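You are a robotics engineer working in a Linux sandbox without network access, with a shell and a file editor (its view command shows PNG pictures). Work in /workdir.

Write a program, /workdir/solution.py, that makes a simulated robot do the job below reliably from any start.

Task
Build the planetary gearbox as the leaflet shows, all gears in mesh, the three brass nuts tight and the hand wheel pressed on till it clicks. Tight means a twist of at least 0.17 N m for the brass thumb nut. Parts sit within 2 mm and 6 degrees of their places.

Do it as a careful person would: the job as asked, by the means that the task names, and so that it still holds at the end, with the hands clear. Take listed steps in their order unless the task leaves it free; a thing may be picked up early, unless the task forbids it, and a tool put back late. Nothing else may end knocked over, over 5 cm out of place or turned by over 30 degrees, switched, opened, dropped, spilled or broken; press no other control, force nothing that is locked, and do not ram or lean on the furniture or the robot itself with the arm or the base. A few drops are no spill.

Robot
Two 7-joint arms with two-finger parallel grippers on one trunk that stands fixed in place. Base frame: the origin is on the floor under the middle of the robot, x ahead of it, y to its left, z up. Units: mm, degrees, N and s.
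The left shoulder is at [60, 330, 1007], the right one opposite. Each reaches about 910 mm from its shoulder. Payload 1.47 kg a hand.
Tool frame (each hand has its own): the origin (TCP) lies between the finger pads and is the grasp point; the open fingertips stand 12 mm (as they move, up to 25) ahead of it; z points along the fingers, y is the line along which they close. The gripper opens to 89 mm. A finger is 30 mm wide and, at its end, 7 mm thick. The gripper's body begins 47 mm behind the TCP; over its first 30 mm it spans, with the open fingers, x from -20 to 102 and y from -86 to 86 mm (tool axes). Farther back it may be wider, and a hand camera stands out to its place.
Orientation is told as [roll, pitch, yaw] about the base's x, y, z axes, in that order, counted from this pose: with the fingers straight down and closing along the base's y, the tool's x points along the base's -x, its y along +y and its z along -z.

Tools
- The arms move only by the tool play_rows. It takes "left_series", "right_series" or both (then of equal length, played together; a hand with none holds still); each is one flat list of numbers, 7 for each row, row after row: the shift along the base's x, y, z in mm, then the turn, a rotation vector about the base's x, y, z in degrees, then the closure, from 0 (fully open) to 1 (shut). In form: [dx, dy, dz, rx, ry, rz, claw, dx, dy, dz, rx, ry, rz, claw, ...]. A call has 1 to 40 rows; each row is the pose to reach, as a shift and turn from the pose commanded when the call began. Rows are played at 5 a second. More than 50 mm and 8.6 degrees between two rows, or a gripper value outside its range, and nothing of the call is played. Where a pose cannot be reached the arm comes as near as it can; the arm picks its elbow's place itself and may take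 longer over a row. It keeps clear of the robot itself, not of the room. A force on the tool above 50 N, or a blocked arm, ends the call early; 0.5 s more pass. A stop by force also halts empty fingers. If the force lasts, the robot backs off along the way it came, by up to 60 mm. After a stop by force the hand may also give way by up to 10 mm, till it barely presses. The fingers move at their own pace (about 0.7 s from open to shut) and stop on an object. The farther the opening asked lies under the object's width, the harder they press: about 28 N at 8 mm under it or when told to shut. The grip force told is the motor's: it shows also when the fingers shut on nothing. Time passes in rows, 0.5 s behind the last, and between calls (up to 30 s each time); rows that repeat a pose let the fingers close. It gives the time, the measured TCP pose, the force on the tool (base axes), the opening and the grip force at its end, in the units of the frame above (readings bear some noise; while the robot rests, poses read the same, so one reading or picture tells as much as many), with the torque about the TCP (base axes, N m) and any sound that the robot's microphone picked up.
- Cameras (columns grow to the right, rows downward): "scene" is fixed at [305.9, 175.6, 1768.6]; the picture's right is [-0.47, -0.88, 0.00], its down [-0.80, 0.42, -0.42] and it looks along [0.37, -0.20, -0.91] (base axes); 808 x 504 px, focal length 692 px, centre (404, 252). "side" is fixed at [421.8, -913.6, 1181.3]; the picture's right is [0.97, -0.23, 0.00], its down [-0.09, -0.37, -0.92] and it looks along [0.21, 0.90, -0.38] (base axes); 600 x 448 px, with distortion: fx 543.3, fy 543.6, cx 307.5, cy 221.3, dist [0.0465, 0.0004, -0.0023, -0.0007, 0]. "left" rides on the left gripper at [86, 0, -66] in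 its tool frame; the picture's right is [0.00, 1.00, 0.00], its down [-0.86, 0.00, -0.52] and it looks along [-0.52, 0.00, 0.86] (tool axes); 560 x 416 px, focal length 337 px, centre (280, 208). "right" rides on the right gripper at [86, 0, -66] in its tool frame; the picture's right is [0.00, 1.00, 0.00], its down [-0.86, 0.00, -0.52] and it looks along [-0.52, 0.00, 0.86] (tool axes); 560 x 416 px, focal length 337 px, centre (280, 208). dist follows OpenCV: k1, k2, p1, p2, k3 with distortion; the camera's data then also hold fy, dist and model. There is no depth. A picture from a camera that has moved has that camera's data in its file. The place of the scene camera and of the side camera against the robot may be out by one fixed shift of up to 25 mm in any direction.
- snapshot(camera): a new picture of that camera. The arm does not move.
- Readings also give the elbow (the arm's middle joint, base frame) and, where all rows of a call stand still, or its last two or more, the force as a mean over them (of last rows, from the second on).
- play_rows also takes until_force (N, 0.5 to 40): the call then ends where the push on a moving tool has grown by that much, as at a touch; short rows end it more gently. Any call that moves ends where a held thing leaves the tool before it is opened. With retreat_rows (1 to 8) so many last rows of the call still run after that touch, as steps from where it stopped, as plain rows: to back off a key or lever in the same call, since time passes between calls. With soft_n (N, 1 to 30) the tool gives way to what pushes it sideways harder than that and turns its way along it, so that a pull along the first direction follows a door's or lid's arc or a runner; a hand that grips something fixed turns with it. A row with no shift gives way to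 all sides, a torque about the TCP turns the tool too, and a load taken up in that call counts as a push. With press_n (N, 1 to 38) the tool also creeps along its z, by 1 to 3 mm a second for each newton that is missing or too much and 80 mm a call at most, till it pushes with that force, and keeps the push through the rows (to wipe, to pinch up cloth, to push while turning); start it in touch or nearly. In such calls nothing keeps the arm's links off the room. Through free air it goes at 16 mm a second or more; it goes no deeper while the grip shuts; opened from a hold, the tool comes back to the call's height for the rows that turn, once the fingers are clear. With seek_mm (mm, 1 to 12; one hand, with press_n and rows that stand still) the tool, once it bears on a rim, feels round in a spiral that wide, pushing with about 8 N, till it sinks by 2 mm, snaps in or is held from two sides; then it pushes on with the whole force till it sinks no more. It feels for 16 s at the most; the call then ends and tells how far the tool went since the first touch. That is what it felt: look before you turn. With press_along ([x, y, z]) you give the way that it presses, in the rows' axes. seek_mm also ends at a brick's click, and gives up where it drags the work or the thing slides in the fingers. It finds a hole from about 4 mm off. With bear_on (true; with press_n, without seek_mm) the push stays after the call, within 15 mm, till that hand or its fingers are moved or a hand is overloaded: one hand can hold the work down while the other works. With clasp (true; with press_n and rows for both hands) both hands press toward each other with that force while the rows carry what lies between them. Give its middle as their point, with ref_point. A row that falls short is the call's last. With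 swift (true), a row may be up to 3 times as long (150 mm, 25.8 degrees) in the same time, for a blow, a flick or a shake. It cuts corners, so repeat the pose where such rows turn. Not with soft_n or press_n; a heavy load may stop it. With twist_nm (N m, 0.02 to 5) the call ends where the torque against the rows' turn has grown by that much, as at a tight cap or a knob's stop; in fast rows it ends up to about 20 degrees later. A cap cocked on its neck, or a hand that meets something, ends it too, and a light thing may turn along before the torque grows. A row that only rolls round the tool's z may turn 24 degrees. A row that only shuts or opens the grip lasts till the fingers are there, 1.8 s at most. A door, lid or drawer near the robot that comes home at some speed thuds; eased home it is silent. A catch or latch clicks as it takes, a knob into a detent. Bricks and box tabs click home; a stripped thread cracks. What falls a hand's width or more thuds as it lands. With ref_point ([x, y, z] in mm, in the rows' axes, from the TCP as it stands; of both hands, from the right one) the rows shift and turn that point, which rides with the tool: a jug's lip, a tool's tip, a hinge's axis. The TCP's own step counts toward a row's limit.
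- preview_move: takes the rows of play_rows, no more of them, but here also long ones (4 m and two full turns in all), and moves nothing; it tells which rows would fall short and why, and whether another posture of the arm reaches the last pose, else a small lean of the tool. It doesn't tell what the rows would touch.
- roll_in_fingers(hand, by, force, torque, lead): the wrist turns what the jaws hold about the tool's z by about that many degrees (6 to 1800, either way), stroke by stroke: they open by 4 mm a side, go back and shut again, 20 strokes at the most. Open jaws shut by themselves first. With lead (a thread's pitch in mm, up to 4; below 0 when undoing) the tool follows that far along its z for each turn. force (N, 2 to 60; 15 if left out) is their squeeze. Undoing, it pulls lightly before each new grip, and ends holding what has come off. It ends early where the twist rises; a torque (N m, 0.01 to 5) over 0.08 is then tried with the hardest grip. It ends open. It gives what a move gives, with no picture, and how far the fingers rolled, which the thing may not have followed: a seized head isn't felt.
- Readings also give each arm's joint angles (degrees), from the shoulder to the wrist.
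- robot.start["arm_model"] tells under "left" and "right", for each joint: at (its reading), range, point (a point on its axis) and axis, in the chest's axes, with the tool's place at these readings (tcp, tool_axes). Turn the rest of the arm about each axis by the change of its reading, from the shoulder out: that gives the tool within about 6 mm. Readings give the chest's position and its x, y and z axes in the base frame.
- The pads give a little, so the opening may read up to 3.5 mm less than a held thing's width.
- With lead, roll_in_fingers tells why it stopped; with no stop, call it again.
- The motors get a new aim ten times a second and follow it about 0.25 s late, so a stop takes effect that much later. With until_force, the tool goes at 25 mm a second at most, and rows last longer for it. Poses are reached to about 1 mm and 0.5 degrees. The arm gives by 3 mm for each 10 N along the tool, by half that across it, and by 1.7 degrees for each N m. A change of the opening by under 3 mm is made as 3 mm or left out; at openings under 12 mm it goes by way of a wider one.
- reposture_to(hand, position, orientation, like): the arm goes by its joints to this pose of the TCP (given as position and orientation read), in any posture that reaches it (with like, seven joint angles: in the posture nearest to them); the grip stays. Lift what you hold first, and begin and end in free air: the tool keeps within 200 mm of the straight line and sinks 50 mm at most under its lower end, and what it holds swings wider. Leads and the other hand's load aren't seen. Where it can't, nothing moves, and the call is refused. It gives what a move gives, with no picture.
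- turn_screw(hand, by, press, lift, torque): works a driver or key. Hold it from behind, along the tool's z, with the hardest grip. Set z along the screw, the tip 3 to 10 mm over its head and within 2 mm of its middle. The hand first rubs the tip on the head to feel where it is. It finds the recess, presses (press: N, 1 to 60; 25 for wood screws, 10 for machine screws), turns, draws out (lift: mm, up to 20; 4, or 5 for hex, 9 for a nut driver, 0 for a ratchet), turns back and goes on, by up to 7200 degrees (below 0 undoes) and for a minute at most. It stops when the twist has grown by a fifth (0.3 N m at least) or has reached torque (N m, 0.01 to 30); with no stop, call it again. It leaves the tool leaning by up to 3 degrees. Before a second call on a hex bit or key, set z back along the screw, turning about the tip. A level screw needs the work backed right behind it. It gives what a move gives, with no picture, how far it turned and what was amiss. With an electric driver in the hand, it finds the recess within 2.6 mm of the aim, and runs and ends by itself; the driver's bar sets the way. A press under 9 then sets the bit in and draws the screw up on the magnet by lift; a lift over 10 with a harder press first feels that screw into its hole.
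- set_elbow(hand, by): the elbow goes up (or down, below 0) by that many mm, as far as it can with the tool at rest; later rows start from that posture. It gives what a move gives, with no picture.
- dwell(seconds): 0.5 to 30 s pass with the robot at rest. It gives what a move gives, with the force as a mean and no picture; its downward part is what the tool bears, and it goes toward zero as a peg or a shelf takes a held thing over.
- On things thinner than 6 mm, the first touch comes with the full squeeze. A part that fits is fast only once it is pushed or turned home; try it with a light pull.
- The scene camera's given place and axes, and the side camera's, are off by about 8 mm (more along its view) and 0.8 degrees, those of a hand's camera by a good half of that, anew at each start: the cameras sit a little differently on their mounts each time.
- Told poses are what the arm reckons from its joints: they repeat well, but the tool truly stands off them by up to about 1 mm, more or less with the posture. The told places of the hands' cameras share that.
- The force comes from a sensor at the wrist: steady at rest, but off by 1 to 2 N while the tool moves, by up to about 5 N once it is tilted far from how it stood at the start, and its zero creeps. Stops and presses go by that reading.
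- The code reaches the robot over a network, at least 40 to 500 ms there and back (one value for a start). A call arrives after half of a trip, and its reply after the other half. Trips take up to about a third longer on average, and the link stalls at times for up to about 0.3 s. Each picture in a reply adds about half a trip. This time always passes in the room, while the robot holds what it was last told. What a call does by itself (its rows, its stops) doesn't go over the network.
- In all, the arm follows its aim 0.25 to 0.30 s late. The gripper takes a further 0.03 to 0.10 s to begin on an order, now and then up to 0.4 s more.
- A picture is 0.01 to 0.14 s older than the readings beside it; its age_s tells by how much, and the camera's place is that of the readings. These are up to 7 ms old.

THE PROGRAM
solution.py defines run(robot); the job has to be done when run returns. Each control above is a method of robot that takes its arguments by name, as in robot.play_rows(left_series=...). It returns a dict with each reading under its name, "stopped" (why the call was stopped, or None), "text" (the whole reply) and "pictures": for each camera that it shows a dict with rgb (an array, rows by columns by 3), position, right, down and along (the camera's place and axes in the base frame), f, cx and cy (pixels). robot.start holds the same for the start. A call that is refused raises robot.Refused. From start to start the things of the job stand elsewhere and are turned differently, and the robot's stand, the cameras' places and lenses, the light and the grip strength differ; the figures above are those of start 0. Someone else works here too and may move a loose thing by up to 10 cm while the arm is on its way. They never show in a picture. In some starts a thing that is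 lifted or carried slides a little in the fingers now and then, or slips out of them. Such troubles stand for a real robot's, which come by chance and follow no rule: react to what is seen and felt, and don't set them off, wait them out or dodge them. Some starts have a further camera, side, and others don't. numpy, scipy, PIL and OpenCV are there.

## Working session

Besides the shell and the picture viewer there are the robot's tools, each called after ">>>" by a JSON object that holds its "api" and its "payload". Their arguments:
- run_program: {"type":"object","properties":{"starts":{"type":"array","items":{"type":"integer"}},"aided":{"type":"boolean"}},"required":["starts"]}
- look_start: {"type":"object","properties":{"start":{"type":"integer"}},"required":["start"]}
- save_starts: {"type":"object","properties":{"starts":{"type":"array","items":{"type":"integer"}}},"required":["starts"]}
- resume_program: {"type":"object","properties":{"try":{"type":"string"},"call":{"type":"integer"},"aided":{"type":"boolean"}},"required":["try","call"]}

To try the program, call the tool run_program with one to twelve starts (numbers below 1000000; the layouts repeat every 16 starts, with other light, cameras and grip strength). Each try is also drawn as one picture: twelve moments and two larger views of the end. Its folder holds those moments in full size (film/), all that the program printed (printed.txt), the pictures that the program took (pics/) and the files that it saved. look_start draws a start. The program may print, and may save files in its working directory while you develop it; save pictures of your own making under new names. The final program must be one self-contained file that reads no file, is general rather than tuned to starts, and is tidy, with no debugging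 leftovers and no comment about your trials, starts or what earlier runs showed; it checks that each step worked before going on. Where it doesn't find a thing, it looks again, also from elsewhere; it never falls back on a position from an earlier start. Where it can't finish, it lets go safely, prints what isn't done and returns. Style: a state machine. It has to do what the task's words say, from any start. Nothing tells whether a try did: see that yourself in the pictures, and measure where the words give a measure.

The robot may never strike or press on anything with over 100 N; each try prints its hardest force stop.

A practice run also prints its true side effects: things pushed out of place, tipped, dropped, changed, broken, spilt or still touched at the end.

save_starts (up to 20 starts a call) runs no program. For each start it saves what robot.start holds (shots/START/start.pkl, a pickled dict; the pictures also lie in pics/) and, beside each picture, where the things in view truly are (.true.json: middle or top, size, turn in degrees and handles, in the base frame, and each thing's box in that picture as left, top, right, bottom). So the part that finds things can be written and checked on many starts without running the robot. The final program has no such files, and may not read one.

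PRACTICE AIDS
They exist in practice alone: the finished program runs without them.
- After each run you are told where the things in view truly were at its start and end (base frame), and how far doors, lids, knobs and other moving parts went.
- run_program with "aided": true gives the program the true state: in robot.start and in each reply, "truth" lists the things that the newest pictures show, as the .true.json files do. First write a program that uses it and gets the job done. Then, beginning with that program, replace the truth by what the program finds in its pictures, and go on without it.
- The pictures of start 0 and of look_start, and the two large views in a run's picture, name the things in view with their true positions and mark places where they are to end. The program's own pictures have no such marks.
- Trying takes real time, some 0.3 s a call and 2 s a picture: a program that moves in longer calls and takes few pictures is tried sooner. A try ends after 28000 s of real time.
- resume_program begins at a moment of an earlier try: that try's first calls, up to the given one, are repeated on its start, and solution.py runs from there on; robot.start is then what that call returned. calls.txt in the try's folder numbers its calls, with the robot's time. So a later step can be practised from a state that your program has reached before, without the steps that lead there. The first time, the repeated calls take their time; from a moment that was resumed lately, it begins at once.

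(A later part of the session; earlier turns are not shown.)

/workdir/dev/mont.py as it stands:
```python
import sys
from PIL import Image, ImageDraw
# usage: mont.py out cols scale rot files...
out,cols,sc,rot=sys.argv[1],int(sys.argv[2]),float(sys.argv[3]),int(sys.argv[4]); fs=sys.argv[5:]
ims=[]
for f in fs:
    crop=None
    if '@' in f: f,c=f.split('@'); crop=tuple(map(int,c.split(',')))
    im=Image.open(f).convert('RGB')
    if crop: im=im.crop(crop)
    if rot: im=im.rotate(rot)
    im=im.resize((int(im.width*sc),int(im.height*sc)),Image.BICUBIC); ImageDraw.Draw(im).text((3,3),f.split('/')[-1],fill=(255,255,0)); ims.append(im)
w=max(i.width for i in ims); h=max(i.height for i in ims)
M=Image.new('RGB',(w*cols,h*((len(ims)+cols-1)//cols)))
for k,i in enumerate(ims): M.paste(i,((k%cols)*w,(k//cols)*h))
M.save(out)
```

```bash
cd /workdir
P=runs/005_start0; ls $P/pics/*right.png | tr '\n' ' ' | sed 's/runs.005_start0.pics.//g'; F=($(ls $P/pics/*right.png)); python3 dev/mont.py /tmp/a.png 4 0.7 0 ${F[@]:1:12};  python3 dev/mont.py /tmp/b.png 5 1.1 0 $(for f in ${F[@]:12:20}; do echo $f@140,90,420,330; done)
```

```text
000_right.png 006_right.png 009_right.png 012_right.png 014_right.png 017_right.png 019_right.png 022_right.png 024_right.png 027_right.png 029_right.png 031_right.png 038_right.png 043_right.png 048_right.png 053_right.png 058_right.png 063_right.png 068_right.png 073_right.png 078_right.png 083_right.png 087_right.png 092_right.png 097_right.png 102_right.png 106_right.png 111_right.png 115_right.png 120_right.png 125_right.png 130_right.png 134_right.png 139_right.png 145_right.png 147_right.png 150_right.png 156_right.png 
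```

View /tmp/a.png

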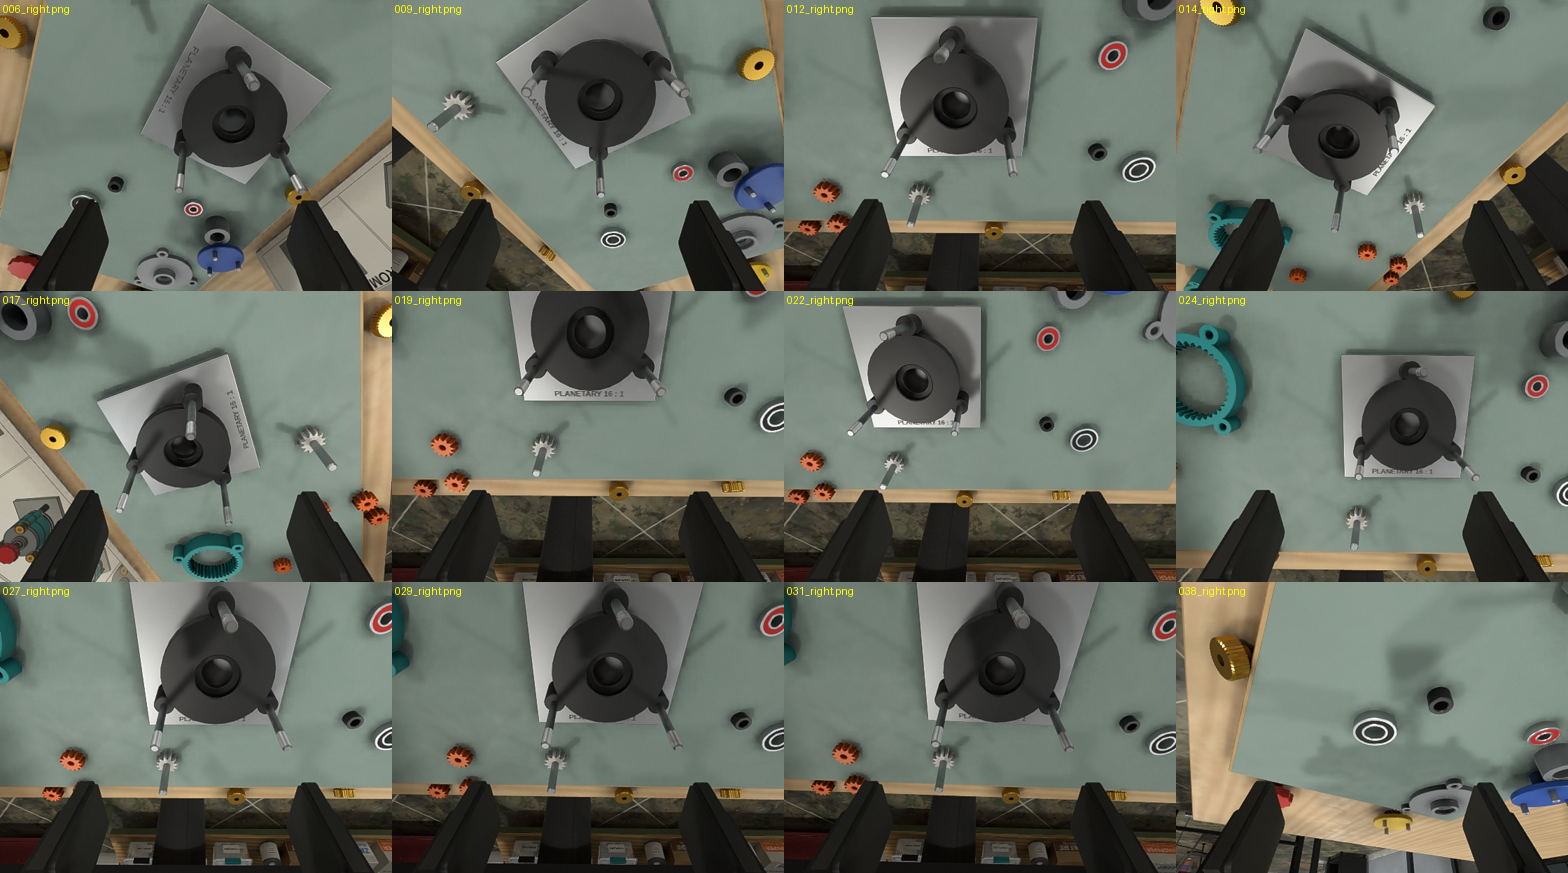

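View /tmp/b.png

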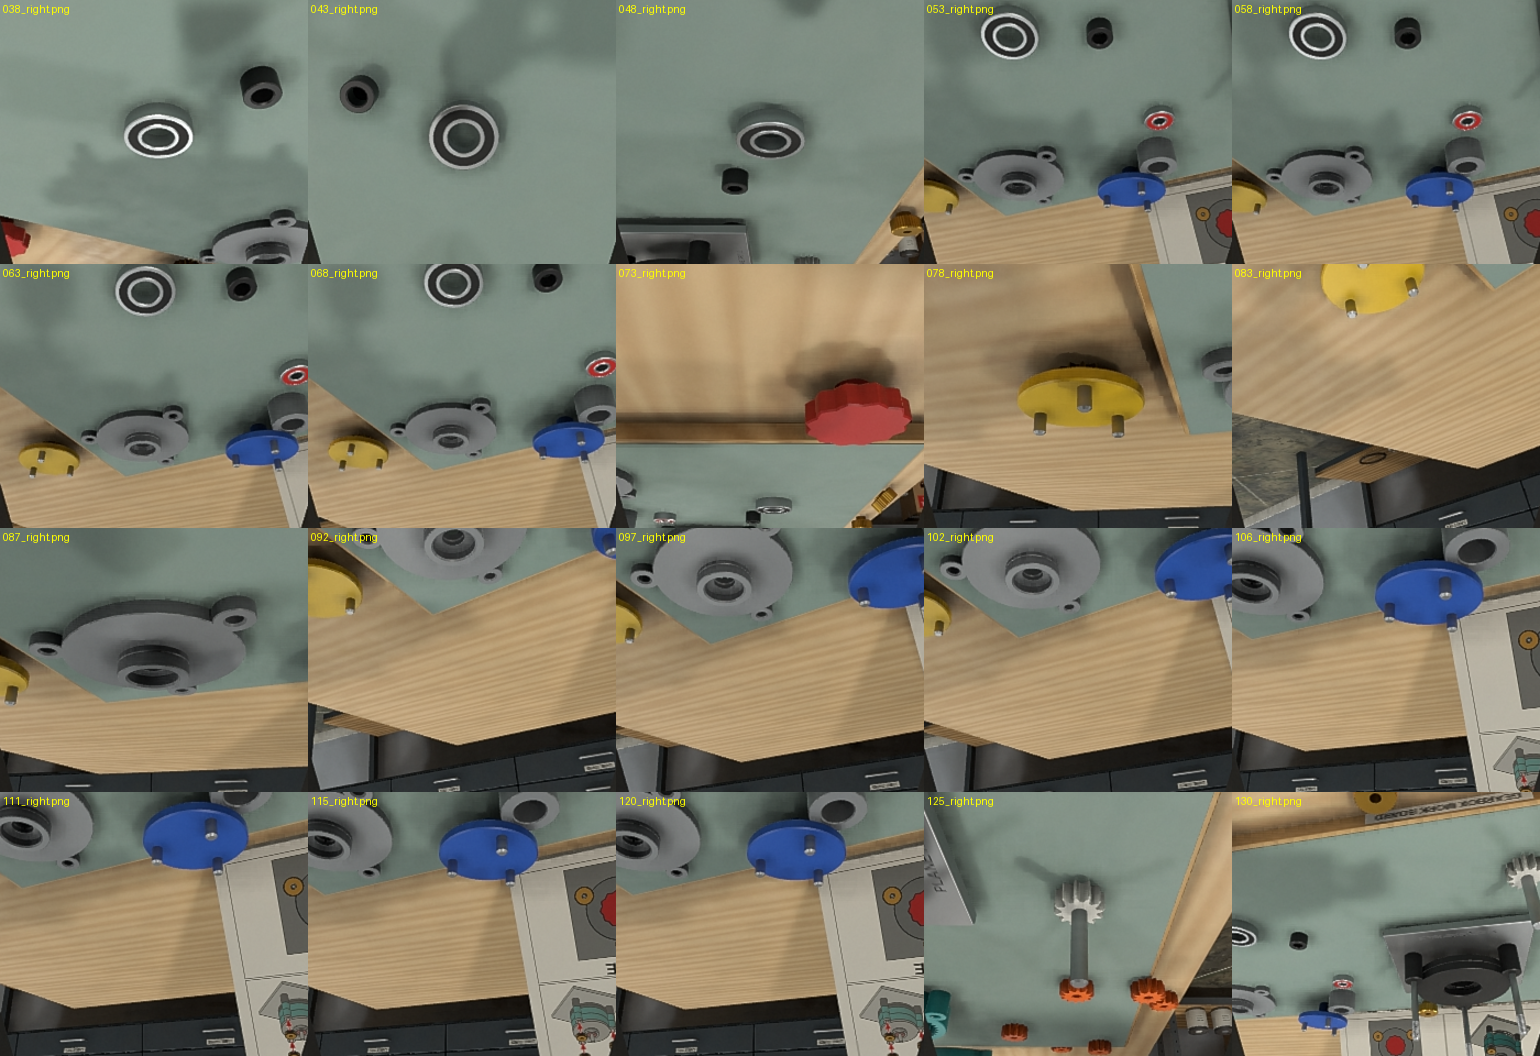

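```bash
cd /workdir; cat > dev/fit0.py <<'E'
"""dev: edge fitter with free shape parameters"""
import numpy as np, cv2, json
from scipy.spatial.transform import Rotation as Rot
from scipy.optimize import least_squares
from PIL import Image
def Rv(v): return Rot.from_rotvec(v,degrees=True).as_matrix()
def load(f):
    d=json.load(open(f.replace('.png','.json'))); d={k:(np.array(v) if isinstance(v,list) else v) for k,v in d.items()}; d['rgb']=np.array(Image.open(f).convert('RGB')); return d
class View:
    def __init__(s,pic,m=np.zeros(6)):
        s.pic=pic; s.Rt=np.array([pic['right'],pic['down'],pic['along']]).T; u,_,v=np.linalg.svd(s.Rt); s.Rt=u@v
        s.img=cv2.GaussianBlur(np.sqrt(pic['rgb'].astype(np.float32)+4)*16,(0,0),0.6); s.set(m)
    def set(s,m): s.R=s.Rt@Rv(m[:3]); s.C=s.pic['position']+s.Rt@m[3:6]
    def proj(s,X):
        Y=(X-s.C)@s.R; return s.pic['f']*Y[...,:2]/Y[...,2:]+[s.pic['cx']-.5,s.pic['cy']-.5]
    def ray(s,uv):
        d=s.R@np.array([(uv[0]+.5-s.pic['cx'])/s.pic['f'],(uv[1]+.5-s.pic['cy'])/s.pic['f'],1]); return d/np.linalg.norm(d)
    def onz(s,uv,z): d=s.ray(uv); return s.C+d*(z-s.C[2])/d[2]
def circ(r,z,c=(0,0),n=48):
    a=np.arange(n)*2*np.pi/n
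    return np.c_[c[0]+r*np.cos(a),c[1]+r*np.sin(a),np.full(n,z)],np.c_[-np.sin(a),np.cos(a),0*a]
def line(a,b,n):
    a,b=np.array(a,float),np.array(b,float); t=(np.arange(n)+.5)[:,None]/n
    return a+(b-a)*t,np.tile((b-a)/np.linalg.norm(b-a),(n,1))
def sides(r,z0,z1,c,eye,n=6):
    d=eye[:2]-c; a=np.arctan2(d[1],d[0]); b=np.arccos(min(1,r/np.linalg.norm(d)))
    L=[line([c[0]+r*np.cos(a+s*b),c[1]+r*np.sin(a+s*b),z0],[c[0]+r*np.cos(a+s*b),c[1]+r*np.sin(a+s*b),z1],n) for s in (1,-1)]
    return np.vstack([l[0] for l in L]),np.vstack([l[1] for l in L])
def hidden(P,eye,cyl):
    D=eye-P; H=np.zeros(len(P),bool); e=0.25
    for cx,cy,r,hole,z0,z1 in cyl:
        with np.errstate(all='ignore'):
            ta=(z0+e-P[:,2])/D[:,2]; tb=(z1-e-P[:,2])/D[:,2]
        t0=np.clip(np.minimum(ta,tb),0,1); t1=np.clip(np.maximum(ta,tb),0,1)
        Q=P[:,:2]-[cx,cy]; d=D[:,:2]; tm=np.clip(-(Q*d).sum(1)/(d*d).sum(1),t0,t1)
        n=lambda t: np.linalg.norm(Q+d*t[:,None],axis=1)
        H|=(t1>t0)&(n(tm)<r-e)&(np.maximum(n(t0),n(t1))>(hole+e if hole else -1))
    return H
def pose(p): return Rv([p[3],p[4],0])@Rv([0,0,p[5]]),np.array(p[:3])
def search(v,uv,nr,L,thr=3):
    t=np.arange(-L-1,L+1.01,0.5); g=(uv[:,None]+nr[:,None]*t[None,:,None]).astype(np.float32)
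    pr=cv2.remap(v.img,g[...,0],g[...,1],cv2.INTER_CUBIC,borderMode=cv2.BORDER_REPLICATE)
    G=np.linalg.norm(pr[:,2:]-pr[:,:-2],axis=2)/1.73; t=t[1:-1]
    a,b,c=G[:,:-2],G[:,1:-1],G[:,2:]; pk=(b>a)&(b>=c)&(b>thr)
    off=t[1:-1]+0.25*(a-c)/np.minimum(a-2*b+c,-1e-6)
    sc=np.where(pk,np.minimum(b,25)*np.exp(-0.5*(off/(L*0.6))**2),0); k=sc.argmax(1); i=np.arange(len(uv))
    return off[i,k],np.where(sc[i,k]>0,np.minimum(b[i,k],20)/20,0)
def fit(views,model,S,free,P,pfree,m,mfree=False,Ls=(8,5,3,2,2),verbose=True):
    """model(S,eye)->(edges dict name->(pts,tan), cylinders)"""
    S=dict(S); P=np.array(P,float); m=np.array(m,float)
    def unpack(x):
        s=dict(S); s.update(zip(free,x[:len(free)])); p=P.copy(); p[pfree]=x[len(free):len(free)+len(pfree)]
        return s,p,(x[-6:] if mfree else m)
    x=np.r_[[S[k] for k in free],P[pfree],m if mfree else []]; x0=x.copy()
    for L in Ls:
        s,p,mm=unpack(x); R,t=pose(p); obs=[]
        for v in views:
            v.set(mm); eye=(v.C-t)@R; E,cyl=model(s,eye); X=np.vstack([e[0] for e in E.values()]); T=np.vstack([e[1] for e in E.values()])
            nm=np.concatenate([[k]*len(e[0]) for k,e in E.items()])
            uv=v.proj(X@R.T+t); d=v.proj((X+T*.1)@R.T+t)-uv; d/=np.linalg.norm(d,axis=1)[:,None]; nr=np.c_[d[:,1],-d[:,0]]
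            ok=~hidden(X,eye,cyl)&(uv>3).all(1)&(uv<[556,412]).all(1)&~((uv[:,1]>280)&(abs(uv[:,0]-280)>105)&(getattr(v,'fingers',True)))
            off,w=search(v,uv,nr,L); obs.append((eye,ok,uv+nr*off[:,None],nr,w,nm))
        def res(x):
            s,p,mm=unpack(x); R,t=pose(p); out=[]
            for v,(eye,ok,q,nr,w,nm) in zip(views,obs):
                v.set(mm); X=np.vstack([e[0] for e in model(s,eye)[0].values()])
                out.append((((v.proj(X@R.T+t)-q)*nr).sum(1)*np.sqrt(w))[ok])
            return np.concatenate(out+[(x-x0)*0.02])
        r=least_squares(res,x,loss='cauchy',f_scale=L*0.2,max_nfev=15); x=r.x
    s,p,mm=unpack(x); e=res(x)[:-len(x)]; nm=np.concatenate([o[5][o[1]] for o in obs]); w=np.concatenate([o[4][o[1]] for o in obs])
    if verbose:
        print({k:round(float(s[k]),2) for k in free}); print('pose',p.round(2),'mount',np.round(mm,2))
        print(' '.join(f"{k}:n{(nm==k).sum()},w{w[nm==k].mean():.2f},e{np.median(abs(e[(nm==k)&(w>0)])):.2f}" for k in dict.fromkeys(nm) if ((nm==k)&(w>0)).any()))
    return s,p,mm
def draw(views,model,S,P,m,out,half=110,sc=3,cols=4,zc=0):
    R,t=pose(P); T=[]
    for v in views:
        v.set(m); eye=(v.C-t)@R; E,cyl=model(S,eye); X=np.vstack([e[0] for e in E.values()]); uv=v.proj(X@R.T+t)[~hidden(X,eye,cyl)]
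        c=v.proj(t+R[:,2]*zc); M=np.array([[sc,0,sc*(half-c[0])],[0,sc,sc*(half-c[1])]]); im=cv2.warpAffine(v.pic['rgb'],M,(int(2*half*sc),)*2,flags=cv2.INTER_CUBIC)
        im=(255*(im/255.)**0.7).astype(np.uint8)
        for q in uv@M[:,:2].T+M[:,2]: cv2.circle(im,(int(q[0]*4),int(q[1]*4)),4,(255,0,255),-1,cv2.LINE_AA,2)
        T.append(im[::-1,::-1])
    while len(T)%cols: T.append(T[0]*0)
    Image.fromarray(np.vstack([np.hstack(T[i:i+cols]) for i in range(0,len(T),cols)])).save(out)
E
cat > dev/m_base.py <<'E'
from fit0 import *
import pickle
V=[View(load(f'/workdir/runs/005_start0/pics/{k:03d}_right.png')) for k in (6,9,12,14,17,19,22,24,27)]+[View(load(f'/workdir/runs/002_start0/pics/{k:03d}_right.png')) for k in (4,6,11)]
def base(S,eye):
    E={}; h=S['h']; c=[(h,h),(-h,h),(-h,-h),(h,-h)]
    L=[line((*c[i],S['zp']),(*c[(i+1)%4],S['zp']),24) for i in range(4)]; E['plate']=tuple(np.vstack(x) for x in zip(*L))
    E['disc']=circ(S['rd'],S['zd'],n=72); E['bore']=circ(S['rb'],S['zd']); cyl=[(0,0,S['rd'],S['rb'],S['zd']-8,S['zd'])]
    for k in range(3):
        q=S['R']*np.array([np.cos(k*2*np.pi/3),np.sin(k*2*np.pi/3)])
        E[f'stud{k}']=sides(S['rs'],S['zd']+6,80,q,eye,14); E[f'tip{k}']=circ(S['rt'],S['zt'],q,12); E[f'pil{k}']=sides(S['rp'],12,S['zd']-4,q,eye,5)
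        cyl+=[(*q,S['rs'],0,8,S['zt']-1),(*q,S['rp'],0,8,S['zd']-2)]
    return E,cyl
S=dict(h=60,zp=8,rd=41,zd=32,rb=17,R=46.5,rs=3,rt=2.3,zt=85,rp=7.5)
P=[715,-70,754,0,0,0]; m=np.zeros(6)
S,P,m=fit(V,base,S,['zp','zd','rd'],P,[0,1,5],m,True,Ls=(12,8,5))
S,P,m=fit(V,base,S,list(S),P,[0,1,5],m,True,Ls=(5,3,2,2))
pickle.dump(m,open('m0right.pkl','wb'))
draw([V[2],V[4],V[9],V[11]],base,S,P,m,'/tmp/a.png',half=130,sc=2.6,cols=2,zc=35)
E
cd dev; time python3 m_base.py
```

```text
{'zp': 9.85, 'zd': 35.3, 'rd': 40.91}
pose [ 7.1621e+02 -6.9270e+01  7.5400e+02  0.0000e+00  0.0000e+00 -1.0000e-02] mount [-0.1  -0.17 -0.38 -0.73 -3.56 -2.07]
plate:n967,w0.93,e0.37 disc:n825,w0.85,e0.47 bore:n572,w0.87,e0.75 stud0:n303,w0.92,e0.57 tip0:n120,w0.77,e0.78 pil0:n55,w0.91,e0.49 stud1:n336,w0.89,e0.62 tip1:n144,w0.93,e0.91 pil1:n65,w0.95,e0.64 stud2:n336,w0.87,e0.55 tip2:n144,w0.86,e0.91 pil2:n73,w0.93,e0.61
{'h': 59.38, 'zp': 10.9, 'rd': 40.43, 'zd': 36.27, 'rb': 16.1, 'R': 46.1, 'rs': 2.75, 'rt': 2.0, 'zt': 86.02, 'rp': 7.78}
pose [ 7.1591e+02 -6.9300e+01  7.5400e+02  0.0000e+00  0.0000e+00  6.0000e-02] mount [-0.08 -0.17 -0.44 -0.66 -3.2  -1.04]
plate:n968,w0.92,e0.24 disc:n827,w0.80,e0.29 bore:n573,w0.84,e0.33 stud0:n303,w0.89,e0.34 tip0:n120,w0.64,e0.29 pil0:n55,w0.90,e0.31 stud1:n336,w0.87,e0.34 tip1:n144,w0.88,e0.25 pil1:n66,w0.92,e0.17 stud2:n336,w0.84,e0.29 tip2:n144,w0.77,e0.29 pil2:n73,w0.92,e0.18
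real	0m12.194s
user	0m14.690s
sys	0m0.383s
```

View /tmp/a.png

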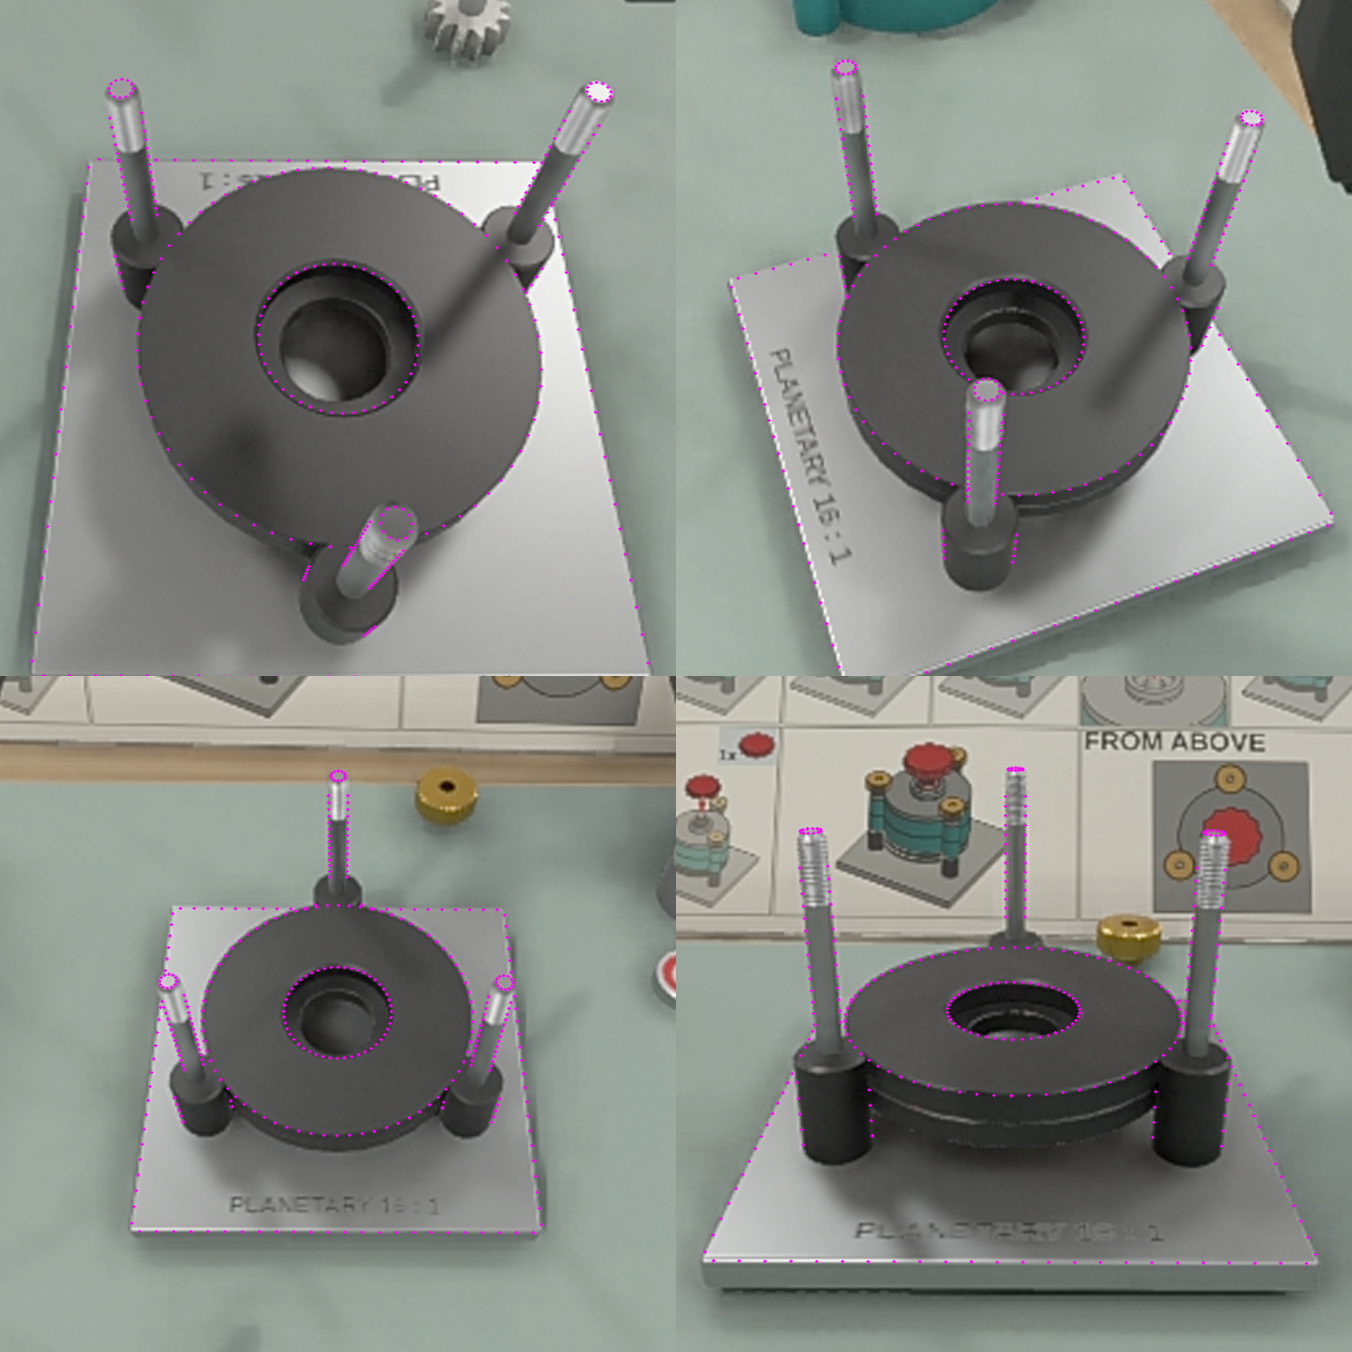

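```bash
cd /workdir
cat > dev/x2.py <<'E'
import numpy as np, time, pickle, os, cv2
from scipy.spatial.transform import Rotation as Rot
R0=np.diag([-1.,1,-1])
def rpy2R(o): return Rot.from_euler('xyz',o,degrees=True).as_matrix()@R0
def R2rpy(R): return Rot.from_matrix(R@R0).as_euler('xyz',degrees=True)
def ypr(yaw,pitch=0,roll=0): return rpy2R([roll,pitch,yaw])
def rv(R): return Rot.from_matrix(R).as_rotvec(degrees=True)
def Rv(v): return Rot.from_rotvec(v,degrees=True).as_matrix()
def tip(g): return float(np.interp(g,[0,12.8,26.8,44.8,66.8,78,89],[25,25.4,25.1,23.4,19.6,16.4,12.2]))
CT=np.array([86.,0,-66]); CA=np.array([-0.5193,0,0.8546])
A=lambda *v: np.array(v,float)
norm=np.linalg.norm
def split(R):
    z=-R[:,2]; ax=np.cross([0,0,1],z); s=norm(ax); w=ax/max(s,1e-9)*np.degrees(np.arctan2(s,z[2]))
    x=-(Rv(-w)@R)[:,0]; return np.degrees(np.arctan2(x[1],x[0])),w
def join(yaw,w): return Rv(w)@Rv([0,0,yaw])@R0
class Arm:
    def __init__(s,robot,side,gap=None):
        s.r=robot; s.side=side; s.last=robot.start; s.p=s.mp; s.R=s.mR; s.g=s.last[side+'_finger_gap'] if gap is None else gap
        s.sg=1 if side=='left' else -1; s.sh=A(60,330*s.sg,1007)
    mp=property(lambda s: np.array(s.last[s.side+'_position']))
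    mR=property(lambda s: rpy2R(s.last[s.side+'_orientation']))
    F=property(lambda s: np.array(s.last[s.side+'_wrist_force']))
    gap=property(lambda s: s.last[s.side+'_finger_gap'])
    def pr(s,tag,j=False):
        r=s.last; k=s.side
        ex={a:v for a,v in r.items() if not a.startswith(('left','right','chest','stopped')) and a not in('text','clock','pictures','truth')}
        print(f"{tag:10s} t{r['clock']} p{r[k+'_position']} o{r[k+'_orientation']} F{r[k+'_wrist_force']} M{r[k+'_moment']} g{r[k+'_finger_gap']}/{r[k+'_gripper_force']}",(r['stopped'] or '')[:75],ex or '',r[k+'_joint angles'] if j else '')
    def reach(s,p,R):
        d=p-247*R[:,2]-s.sh; a=d@R[:,2]; return 648.8-np.hypot(a,norm(d-a*R[:,2])-76)
    def unwrap(s,p,yaw):
        mid=np.degrees(np.arctan2(*(p-s.sh)[1::-1]))+s.sg*178; return mid+(yaw-mid+180)%360-180
    def play(s,poses,g=None,**kw):
        if g is not None: s.g=g
        c=min(1,max(0,1-s.g/89))
        rows=[float(x) for p,R in poses for x in (*(p-s.p),*rv(R@s.R.T),c)]
        s.last=r=s.r.play_rows(**{s.side+'_series':rows},**kw)
        p,R=poses[-1]
        if r['stopped'] or 'press_n' in kw or norm(p-s.mp)>6 or norm(rv(R@s.mR.T))>2.5:
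            if not r['stopped'] and 'press_n' not in kw: print('SHORT',p.round(1),s.mp,R2rpy(R).round(1),R2rpy(s.mR).round(1),r[s.side+'_joint angles'])
            s.p,s.R=s.mp,s.mR; return False
        s.p,s.R=np.array(p,float),R; return True
    def go(s,p=None,R=None,g=None,step=45,astep=8,hold=0,**kw):
        p=s.p if p is None else np.array(p,float); R=s.R if R is None else R
        y0,w0=split(s.R); y1,w1=split(R); y0=s.unwrap(s.p,y0); y1=s.unwrap(p,y1); d=p-s.p
        n=int(max(1,np.ceil(norm(d)/step),np.ceil((abs(y1-y0)+norm(w1-w0))/astep)))
        poses=[(s.p+d*k/n,join(y0+(y1-y0)*k/n,w0+(w1-w0)*k/n)) for k in range(1,n+1)]; poses+=poses[-1:]*hold
        for i in range(0,len(poses),40):
            if not s.play(poses[i:i+40],g,**kw): return False
        return True
    def by(s,d,**kw): return s.go(s.p+d,**kw)
    def grip(s,g): return s.go(g=g,hold=1)
    def travel(s,p,R,z=900,g=None):
        def up(p,R):
            q=A(p[0],p[1],max(p[2],z)); d=(q-s.sh)*[1,1,0]
            while s.reach(q,R)<8: q=q-3*d/norm(d)
            return q
        if s.p[2]<z-1: s.go(up(s.p,s.R))
        s.go(up(p,R),R,g=g); return s.go(p,R)
    def settle(s,a=1.6,n=16):
        poses=[(s.p+a*(1-k/n)*A(np.cos(k*np.pi/2.5),np.sin(k*np.pi/2.5),0.7*np.cos(k*np.pi/2.5+2)),s.R) for k in range(n+1)]
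        return s.play(poses)
    def dwell(s,t=0.5): s.last=s.r.dwell(seconds=t)
    def snap(s,tag=None): 
        r=s.r.snapshot(camera=s.side); s.truth=r.get('truth'); p=r['pictures'][s.side]
        if tag: pickle.dump(dict(p,tcp=s.mp,R=s.mR,gap=s.gap),open(tag+'.pkl','wb'))
        return p
    def look(s,tgt,dist,R,tag=None,z=900,ca=CA):
        p=np.array(tgt)-dist*(R@ca)-R@CT
        if s.reach(p,R)<4: print('unreachable',tag,s.reach(p,R)); return
        s.travel(p,R,z); return s.snap(tag)
E
cat dev/x2.py > solution.py; cat >> solution.py <<'E'
def run(robot):
    R=Arm(robot,'right'); L=Arm(robot,'left')
    R.go([350,-400,1050],ypr(-60))
    L.go([550,200,950],ypr(60))
    for k,(p,yaw,pitch) in enumerate((([670,0,900],60,0),([670,0,900],120,0),([670,0,900],180,0),([670,0,900],240,0),([670,0,900],290,0),([690,-60,900],150,20),([640,-40,900],10,-20))):
        L.go(p,ypr(yaw,pitch)); L.pr('cal',1); L.snap(f'Lbase{k}')
    for nm,t,d,views in (('planet',[604,80,760],135,((30,-20),(120,0),(200,10),(290,-20))),('ring',[750,130,763],170,((15,-30),(165,25),(100,-15),(200,20))),('sun',[602,-23,778],165,((20,-30),(150,15),(270,-25)))):
        for k,(yaw,pitch) in enumerate(views): L.look(t,d,ypr(yaw,pitch),f'{nm}{k}',z=880); L.pr(nm,1)
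    L.travel([350,400,1050],ypr(90))
    R.go([550,-250,950])
    for nm,t,d,views in (('wheel',[650,-450,755],150,((-40,-30),(-110,0),(-180,10),(-250,-20),(-320,-30))),('mid',[775,-430,755],155,((-40,-30),(-150,15),(-190,30),(-320,-25))),('cover',[785,-328,760],170,((-30,-30),(-150,20),(-200,30),(-330,-25))),('small',[748,-192,760],140,((-20,-20),(-140,15),(-200,20))),('out',[812,-235,770],160,((-20,-35),(-150,30),(-190,35),(-325,-35))),('nut',[828,-112,760],160,((-160,35),(-130,40),(-190,45))),('spacer',[658,-204,760],135,((-60,-20),(-180,10),(-300,-20))),('large',[638,-250,760],135,((-60,-20),(-180,10),(-300,-20))),('nutb',[532,-120,747],140,((-30,-25),(-140,10),(-270,-15)))):
        for k,(yaw,pitch) in enumerate(views): R.look(t,d,ypr(yaw,pitch),f'{nm}{k}',z=880); R.pr(nm,1)
    R.travel([450,-300,950],ypr(-90))
E
```

```text
(no output)
```

>>> {"api": "run_program", "payload": {"starts": [0], "aided": true}}

```text
start 0: the program ran to its end; ended at 430 s after 191 calls; force stops 0; side effects: none; picture: runs/006_start0/film.png
truly, at the start (base frame, mm): gearbox base middle [715.0, -70.0, 796.0], turned -90.0 degrees; large bearing middle [638.0, -250.0, 758.0], turned -5.0 degrees; output carrier middle [812.0, -235.0, 771.0], turned -98.0 degrees; middle carrier middle [775.0, -430.0, 754.0], turned -84.0 degrees; planet gear middle [553.0, 82.0, 759.0], turned -173.0 degrees; planet gear middle [663.0, 179.0, 759.0], turned 100.0 degrees; planet gear middle [530.0, 135.0, 745.0], turned 161.0 degrees; planet gear middle [623.0, 272.0, 745.0], turned -153.0 degrees; planet gear middle [581.0, 228.0, 759.0], turned 10.0 degrees; planet gear middle [604.0, 80.0, 759.0], turned -5.0 degrees; ring gear middle [762.0, 293.0, 756.0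], turned -24.0 degrees; ring gear middle [750.0, 130.0, 763.0], turned -1.0 degrees; input sun gear middle [602.0, -23.0, 778.0], turned 128.0 degrees; gearbox cover middle [785.0, -328.0, 761.0], turned -90.0 degrees; small bearing middle [748.0, -192.0, 757.0], turned -41.0 degrees; shaft spacer middle [658.0, -204.0, 759.0], turned -68.0 degrees
truly, at the end (base frame, mm): gearbox base middle [715.0, -70.0, 796.0], turned -90.0 degrees; large bearing middle [701.0, -236.0, 758.0], turned -3.0 degrees; output carrier middle [812.0, -235.0, 771.0], turned -98.0 degrees; middle carrier middle [775.0, -430.0, 754.0], turned -84.0 degrees; planet gear middle [553.0, 82.0, 759.0], turned -173.0 degrees; planet gear middle [663.0, 179.0, 759.0], turned 100.0 degrees; planet gear middle [530.0, 135.0, 745.0], turned 161.0 degrees; planet gear middle [623.0, 272.0, 745.0], turned -153.0 degrees; planet gear middle [581.0, 228.0, 759.0], turned 10.0 degrees; planet gear middle [604.0, 80.0, 759.0], turned -5.0 degrees; ring gear middle [762.0, 293.0, 756.0], turned -24.0 degrees; ring gear middle [750.0, 130.0, 763.0], turned -1.0 degrees; input sun gear middle [602.0, -23.0, 778.0], turned 128.0 degrees; gearbox cover middle [785.0, -328.0, 761.0], turned -90.0 degrees; small bearing middle [748.0, -192.0, 757.0], turned -41.0 degrees; shaft spacer middle [658.0, -204.0, 759.0], turned -68.0 degrees
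[-1.2, -1.0, 0.3] M[0.13, -0.21, 0.18] g88.8/0.0   [36.2, 47.9, -30.9, 91.3, 2.1, 17.0, -141.7]
out        t290.3 p[779.2, -253.2, 829.8] o[0.2, 29.8, -149.7] F[-1.4, -0.4, -1.0] M[0.14, -0.28, 0.03] g88.8/0.1   [23.8, 46.9, -25.8, 84.8, 56.7, 34.3, -63.8]
out        t297.1 p[769.7, -227.6, 826.6] o[0.0, 35.2, 169.9] F[-1.2, -0.6, -0.1] M[0.08, -0.22, 0.14] g88.8/0.1   [47.5, 53.7, -43.9, 92.7, 51.0, 17.5, -8.6]
out        t306.4 p[780.8, -256.6, 830.0] o[0.1, -35.0, 35.0] F[-1.6, -0.1, -1.0] M[0.12, -0.29, -0.01] g88.8/0.1   [33.8, 53.0, -43.9, 84.9, 82.0, 45.2, 98.3]
nut        t316.0 p[787.9, -126.6, 816.1] o[-0.2, 34.7, -160.0] F[-1.6, -0.3, -0.8] M[0.1, -0.28, 0.05] g88.8/0.1   [40.3, 55.2, -32.4, 80.5, 63.1, 23.8, -45.0]
nut        t323.7 p[797.5, -147.5, 812.3] o[-0.1, 40.0, -129.9] F[-1.6, 0.1, -2.2] M[0.23, -0.32, -0.06] g88.8/0.1   [22.5, 54.5, -19.8, 73.9, 71.4, 39.6, -87.8]
nut        t331.6 p[776.8, -102.0, 808.4] o[0.0, 45.1, 169.9] F[-1.3, -0.6, 0.0] M[0.08, -0.22, 0.17] g88.8/0.0   [61.9, 70.6, -54.0, 83.9, 56.6, 14.0, 7.7]
spacer     t341.0 p[656.5, -202.4, 811.6] o[0.0, -19.9, -59.9] F[-0.8, -0.4, 1.2] M[0.1, -0.13, 0.07] g88.8/0.1   [52.6, 43.5, -42.2, 98.1, 11.5, 43.7, -108.1]
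spacer     t349.7 p[633.9, -203.9, 805.4] o[0.0, 9.9, -180.0] F[-1.2, 0.0, 0.2] M[0.0, -0.18, 0.02] g88.8/0.1   [61.4, 45.1, -55.6, 106.5, 49.9, 44.7, -18.2]
spacer     t358.2 p[657.4, -205.2, 811.5] o[0.0, -19.8, 59.9] F[-1.3, -0.1, -0.4] M[0.08, -0.21, -0.03] g88.8/0.1   [56.4, 52.0, -62.4, 101.1, 75.1, 61.7, 84.1]
large      t370.2 p[637.0, -248.9, 811.7] o[-0.1, -20.0, -60.2] F[-0.8, 0.0, 0.7] M[0.01, -0.14, 0.05] g88.8/0.1   [53.0, 38.9, -44.5, 107.0, 10.7, 38.8, -111.2]
large      t379.7 p[614.3, -249.5, 806.1] o[0.2, 10.0, -179.9] F[-1.5, 0.2, 0.1] M[-0.03, -0.24, 0.02] g88.8/0.1   [61.5, 41.5, -57.6, 113.4, 50.7, 42.1, -24.3]
large      t388.4 p[637.5, -251.5, 812.5] o[0.0, -19.9, 59.9] F[-1.5, 0.2, -0.4] M[0.02, -0.22, -0.03] g88.8/0.0   [55.8, 49.6, -64.7, 106.8, 75.2, 62.5, 77.8]
nutb       t401.7 p[522.4, -114.6, 800.5] o[-0.1, -25.1, -30.0] F[-1.3, -0.6, 0.4] M[0.07, -0.21, 0.12] g88.8/0.1   [83.9, 29.2, -52.9, 130.9, -0.4, 20.2, -112.7]
nutb       t410.2 p[514.8, -133.9, 796.9] o[0.1, 10.2, -139.8] F[-1.3, 0.2, 0.0] M[-0.01, -0.2, 0.0] g88.8/0.0   [79.1, 28.8, -56.1, 128.3, 49.9, 34.2, -53.5]
nutb       t419.5 p[532.0, -120.6, 802.8] o[0.1, -15.0, 90.0] F[-1.2, 0.3, -0.7] M[0.02, -0.17, -0.03] g88.8/0.1   [79.8, 45.5, -68.9, 117.2, 69.0, 62.2, 64.5]
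```

```bash
cd /workdir; grep -c SHORT runs/006_start0/printed.txt; grep 'SHORT\|unreach' runs/006_start0/printed.txt | cut -c1-200; cat > dev/pk.py <<'E'
import sys,pickle,numpy as np,cv2
from PIL import Image
# pk.py out cols half scale dir names...
out,cols,half,sc,d=sys.argv[1],int(sys.argv[2]),int(sys.argv[3]),float(sys.argv[4]),sys.argv[5]; T=[]
for n in sys.argv[6:]:
    cy=208
    if '@' in n: n,cy=n.split('@'); cy=int(cy)
    im=pickle.load(open(f'{d}/{n}.pkl','rb'))['rgb'][max(0,cy-half):cy+half,280-half:280+half][::-1,::-1]
    im=cv2.resize((255*(im/255.)**0.75).astype(np.uint8),(int(2*half*sc),)*2,interpolation=cv2.INTER_CUBIC); cv2.putText(im,n,(3,14),0,0.5,(255,255,0),1); T.append(im)
while len(T)%cols: T.append(T[0]*0)
Image.fromarray(np.vstack([np.hstack(T[i:i+cols]) for i in range(0,len(T),cols)])).save(out)
E
python3 dev/pk.py /tmp/a.png 4 60 3.2 runs/006_start0 planet0 planet2 sun0 sun2 nut0 nutb0 nutb1 nutb2 spacer0 spacer1 small0 small1; python3 dev/pk.py /tmp/b.png 4 105 1.85 runs/006_start0 ring0 ring1 cover0 cover2 out0 out2 mid0 mid2 wheel0 wheel2 wheel3 wheel4
```

```text
0
unreachable ring2 -41.24253309268249
```

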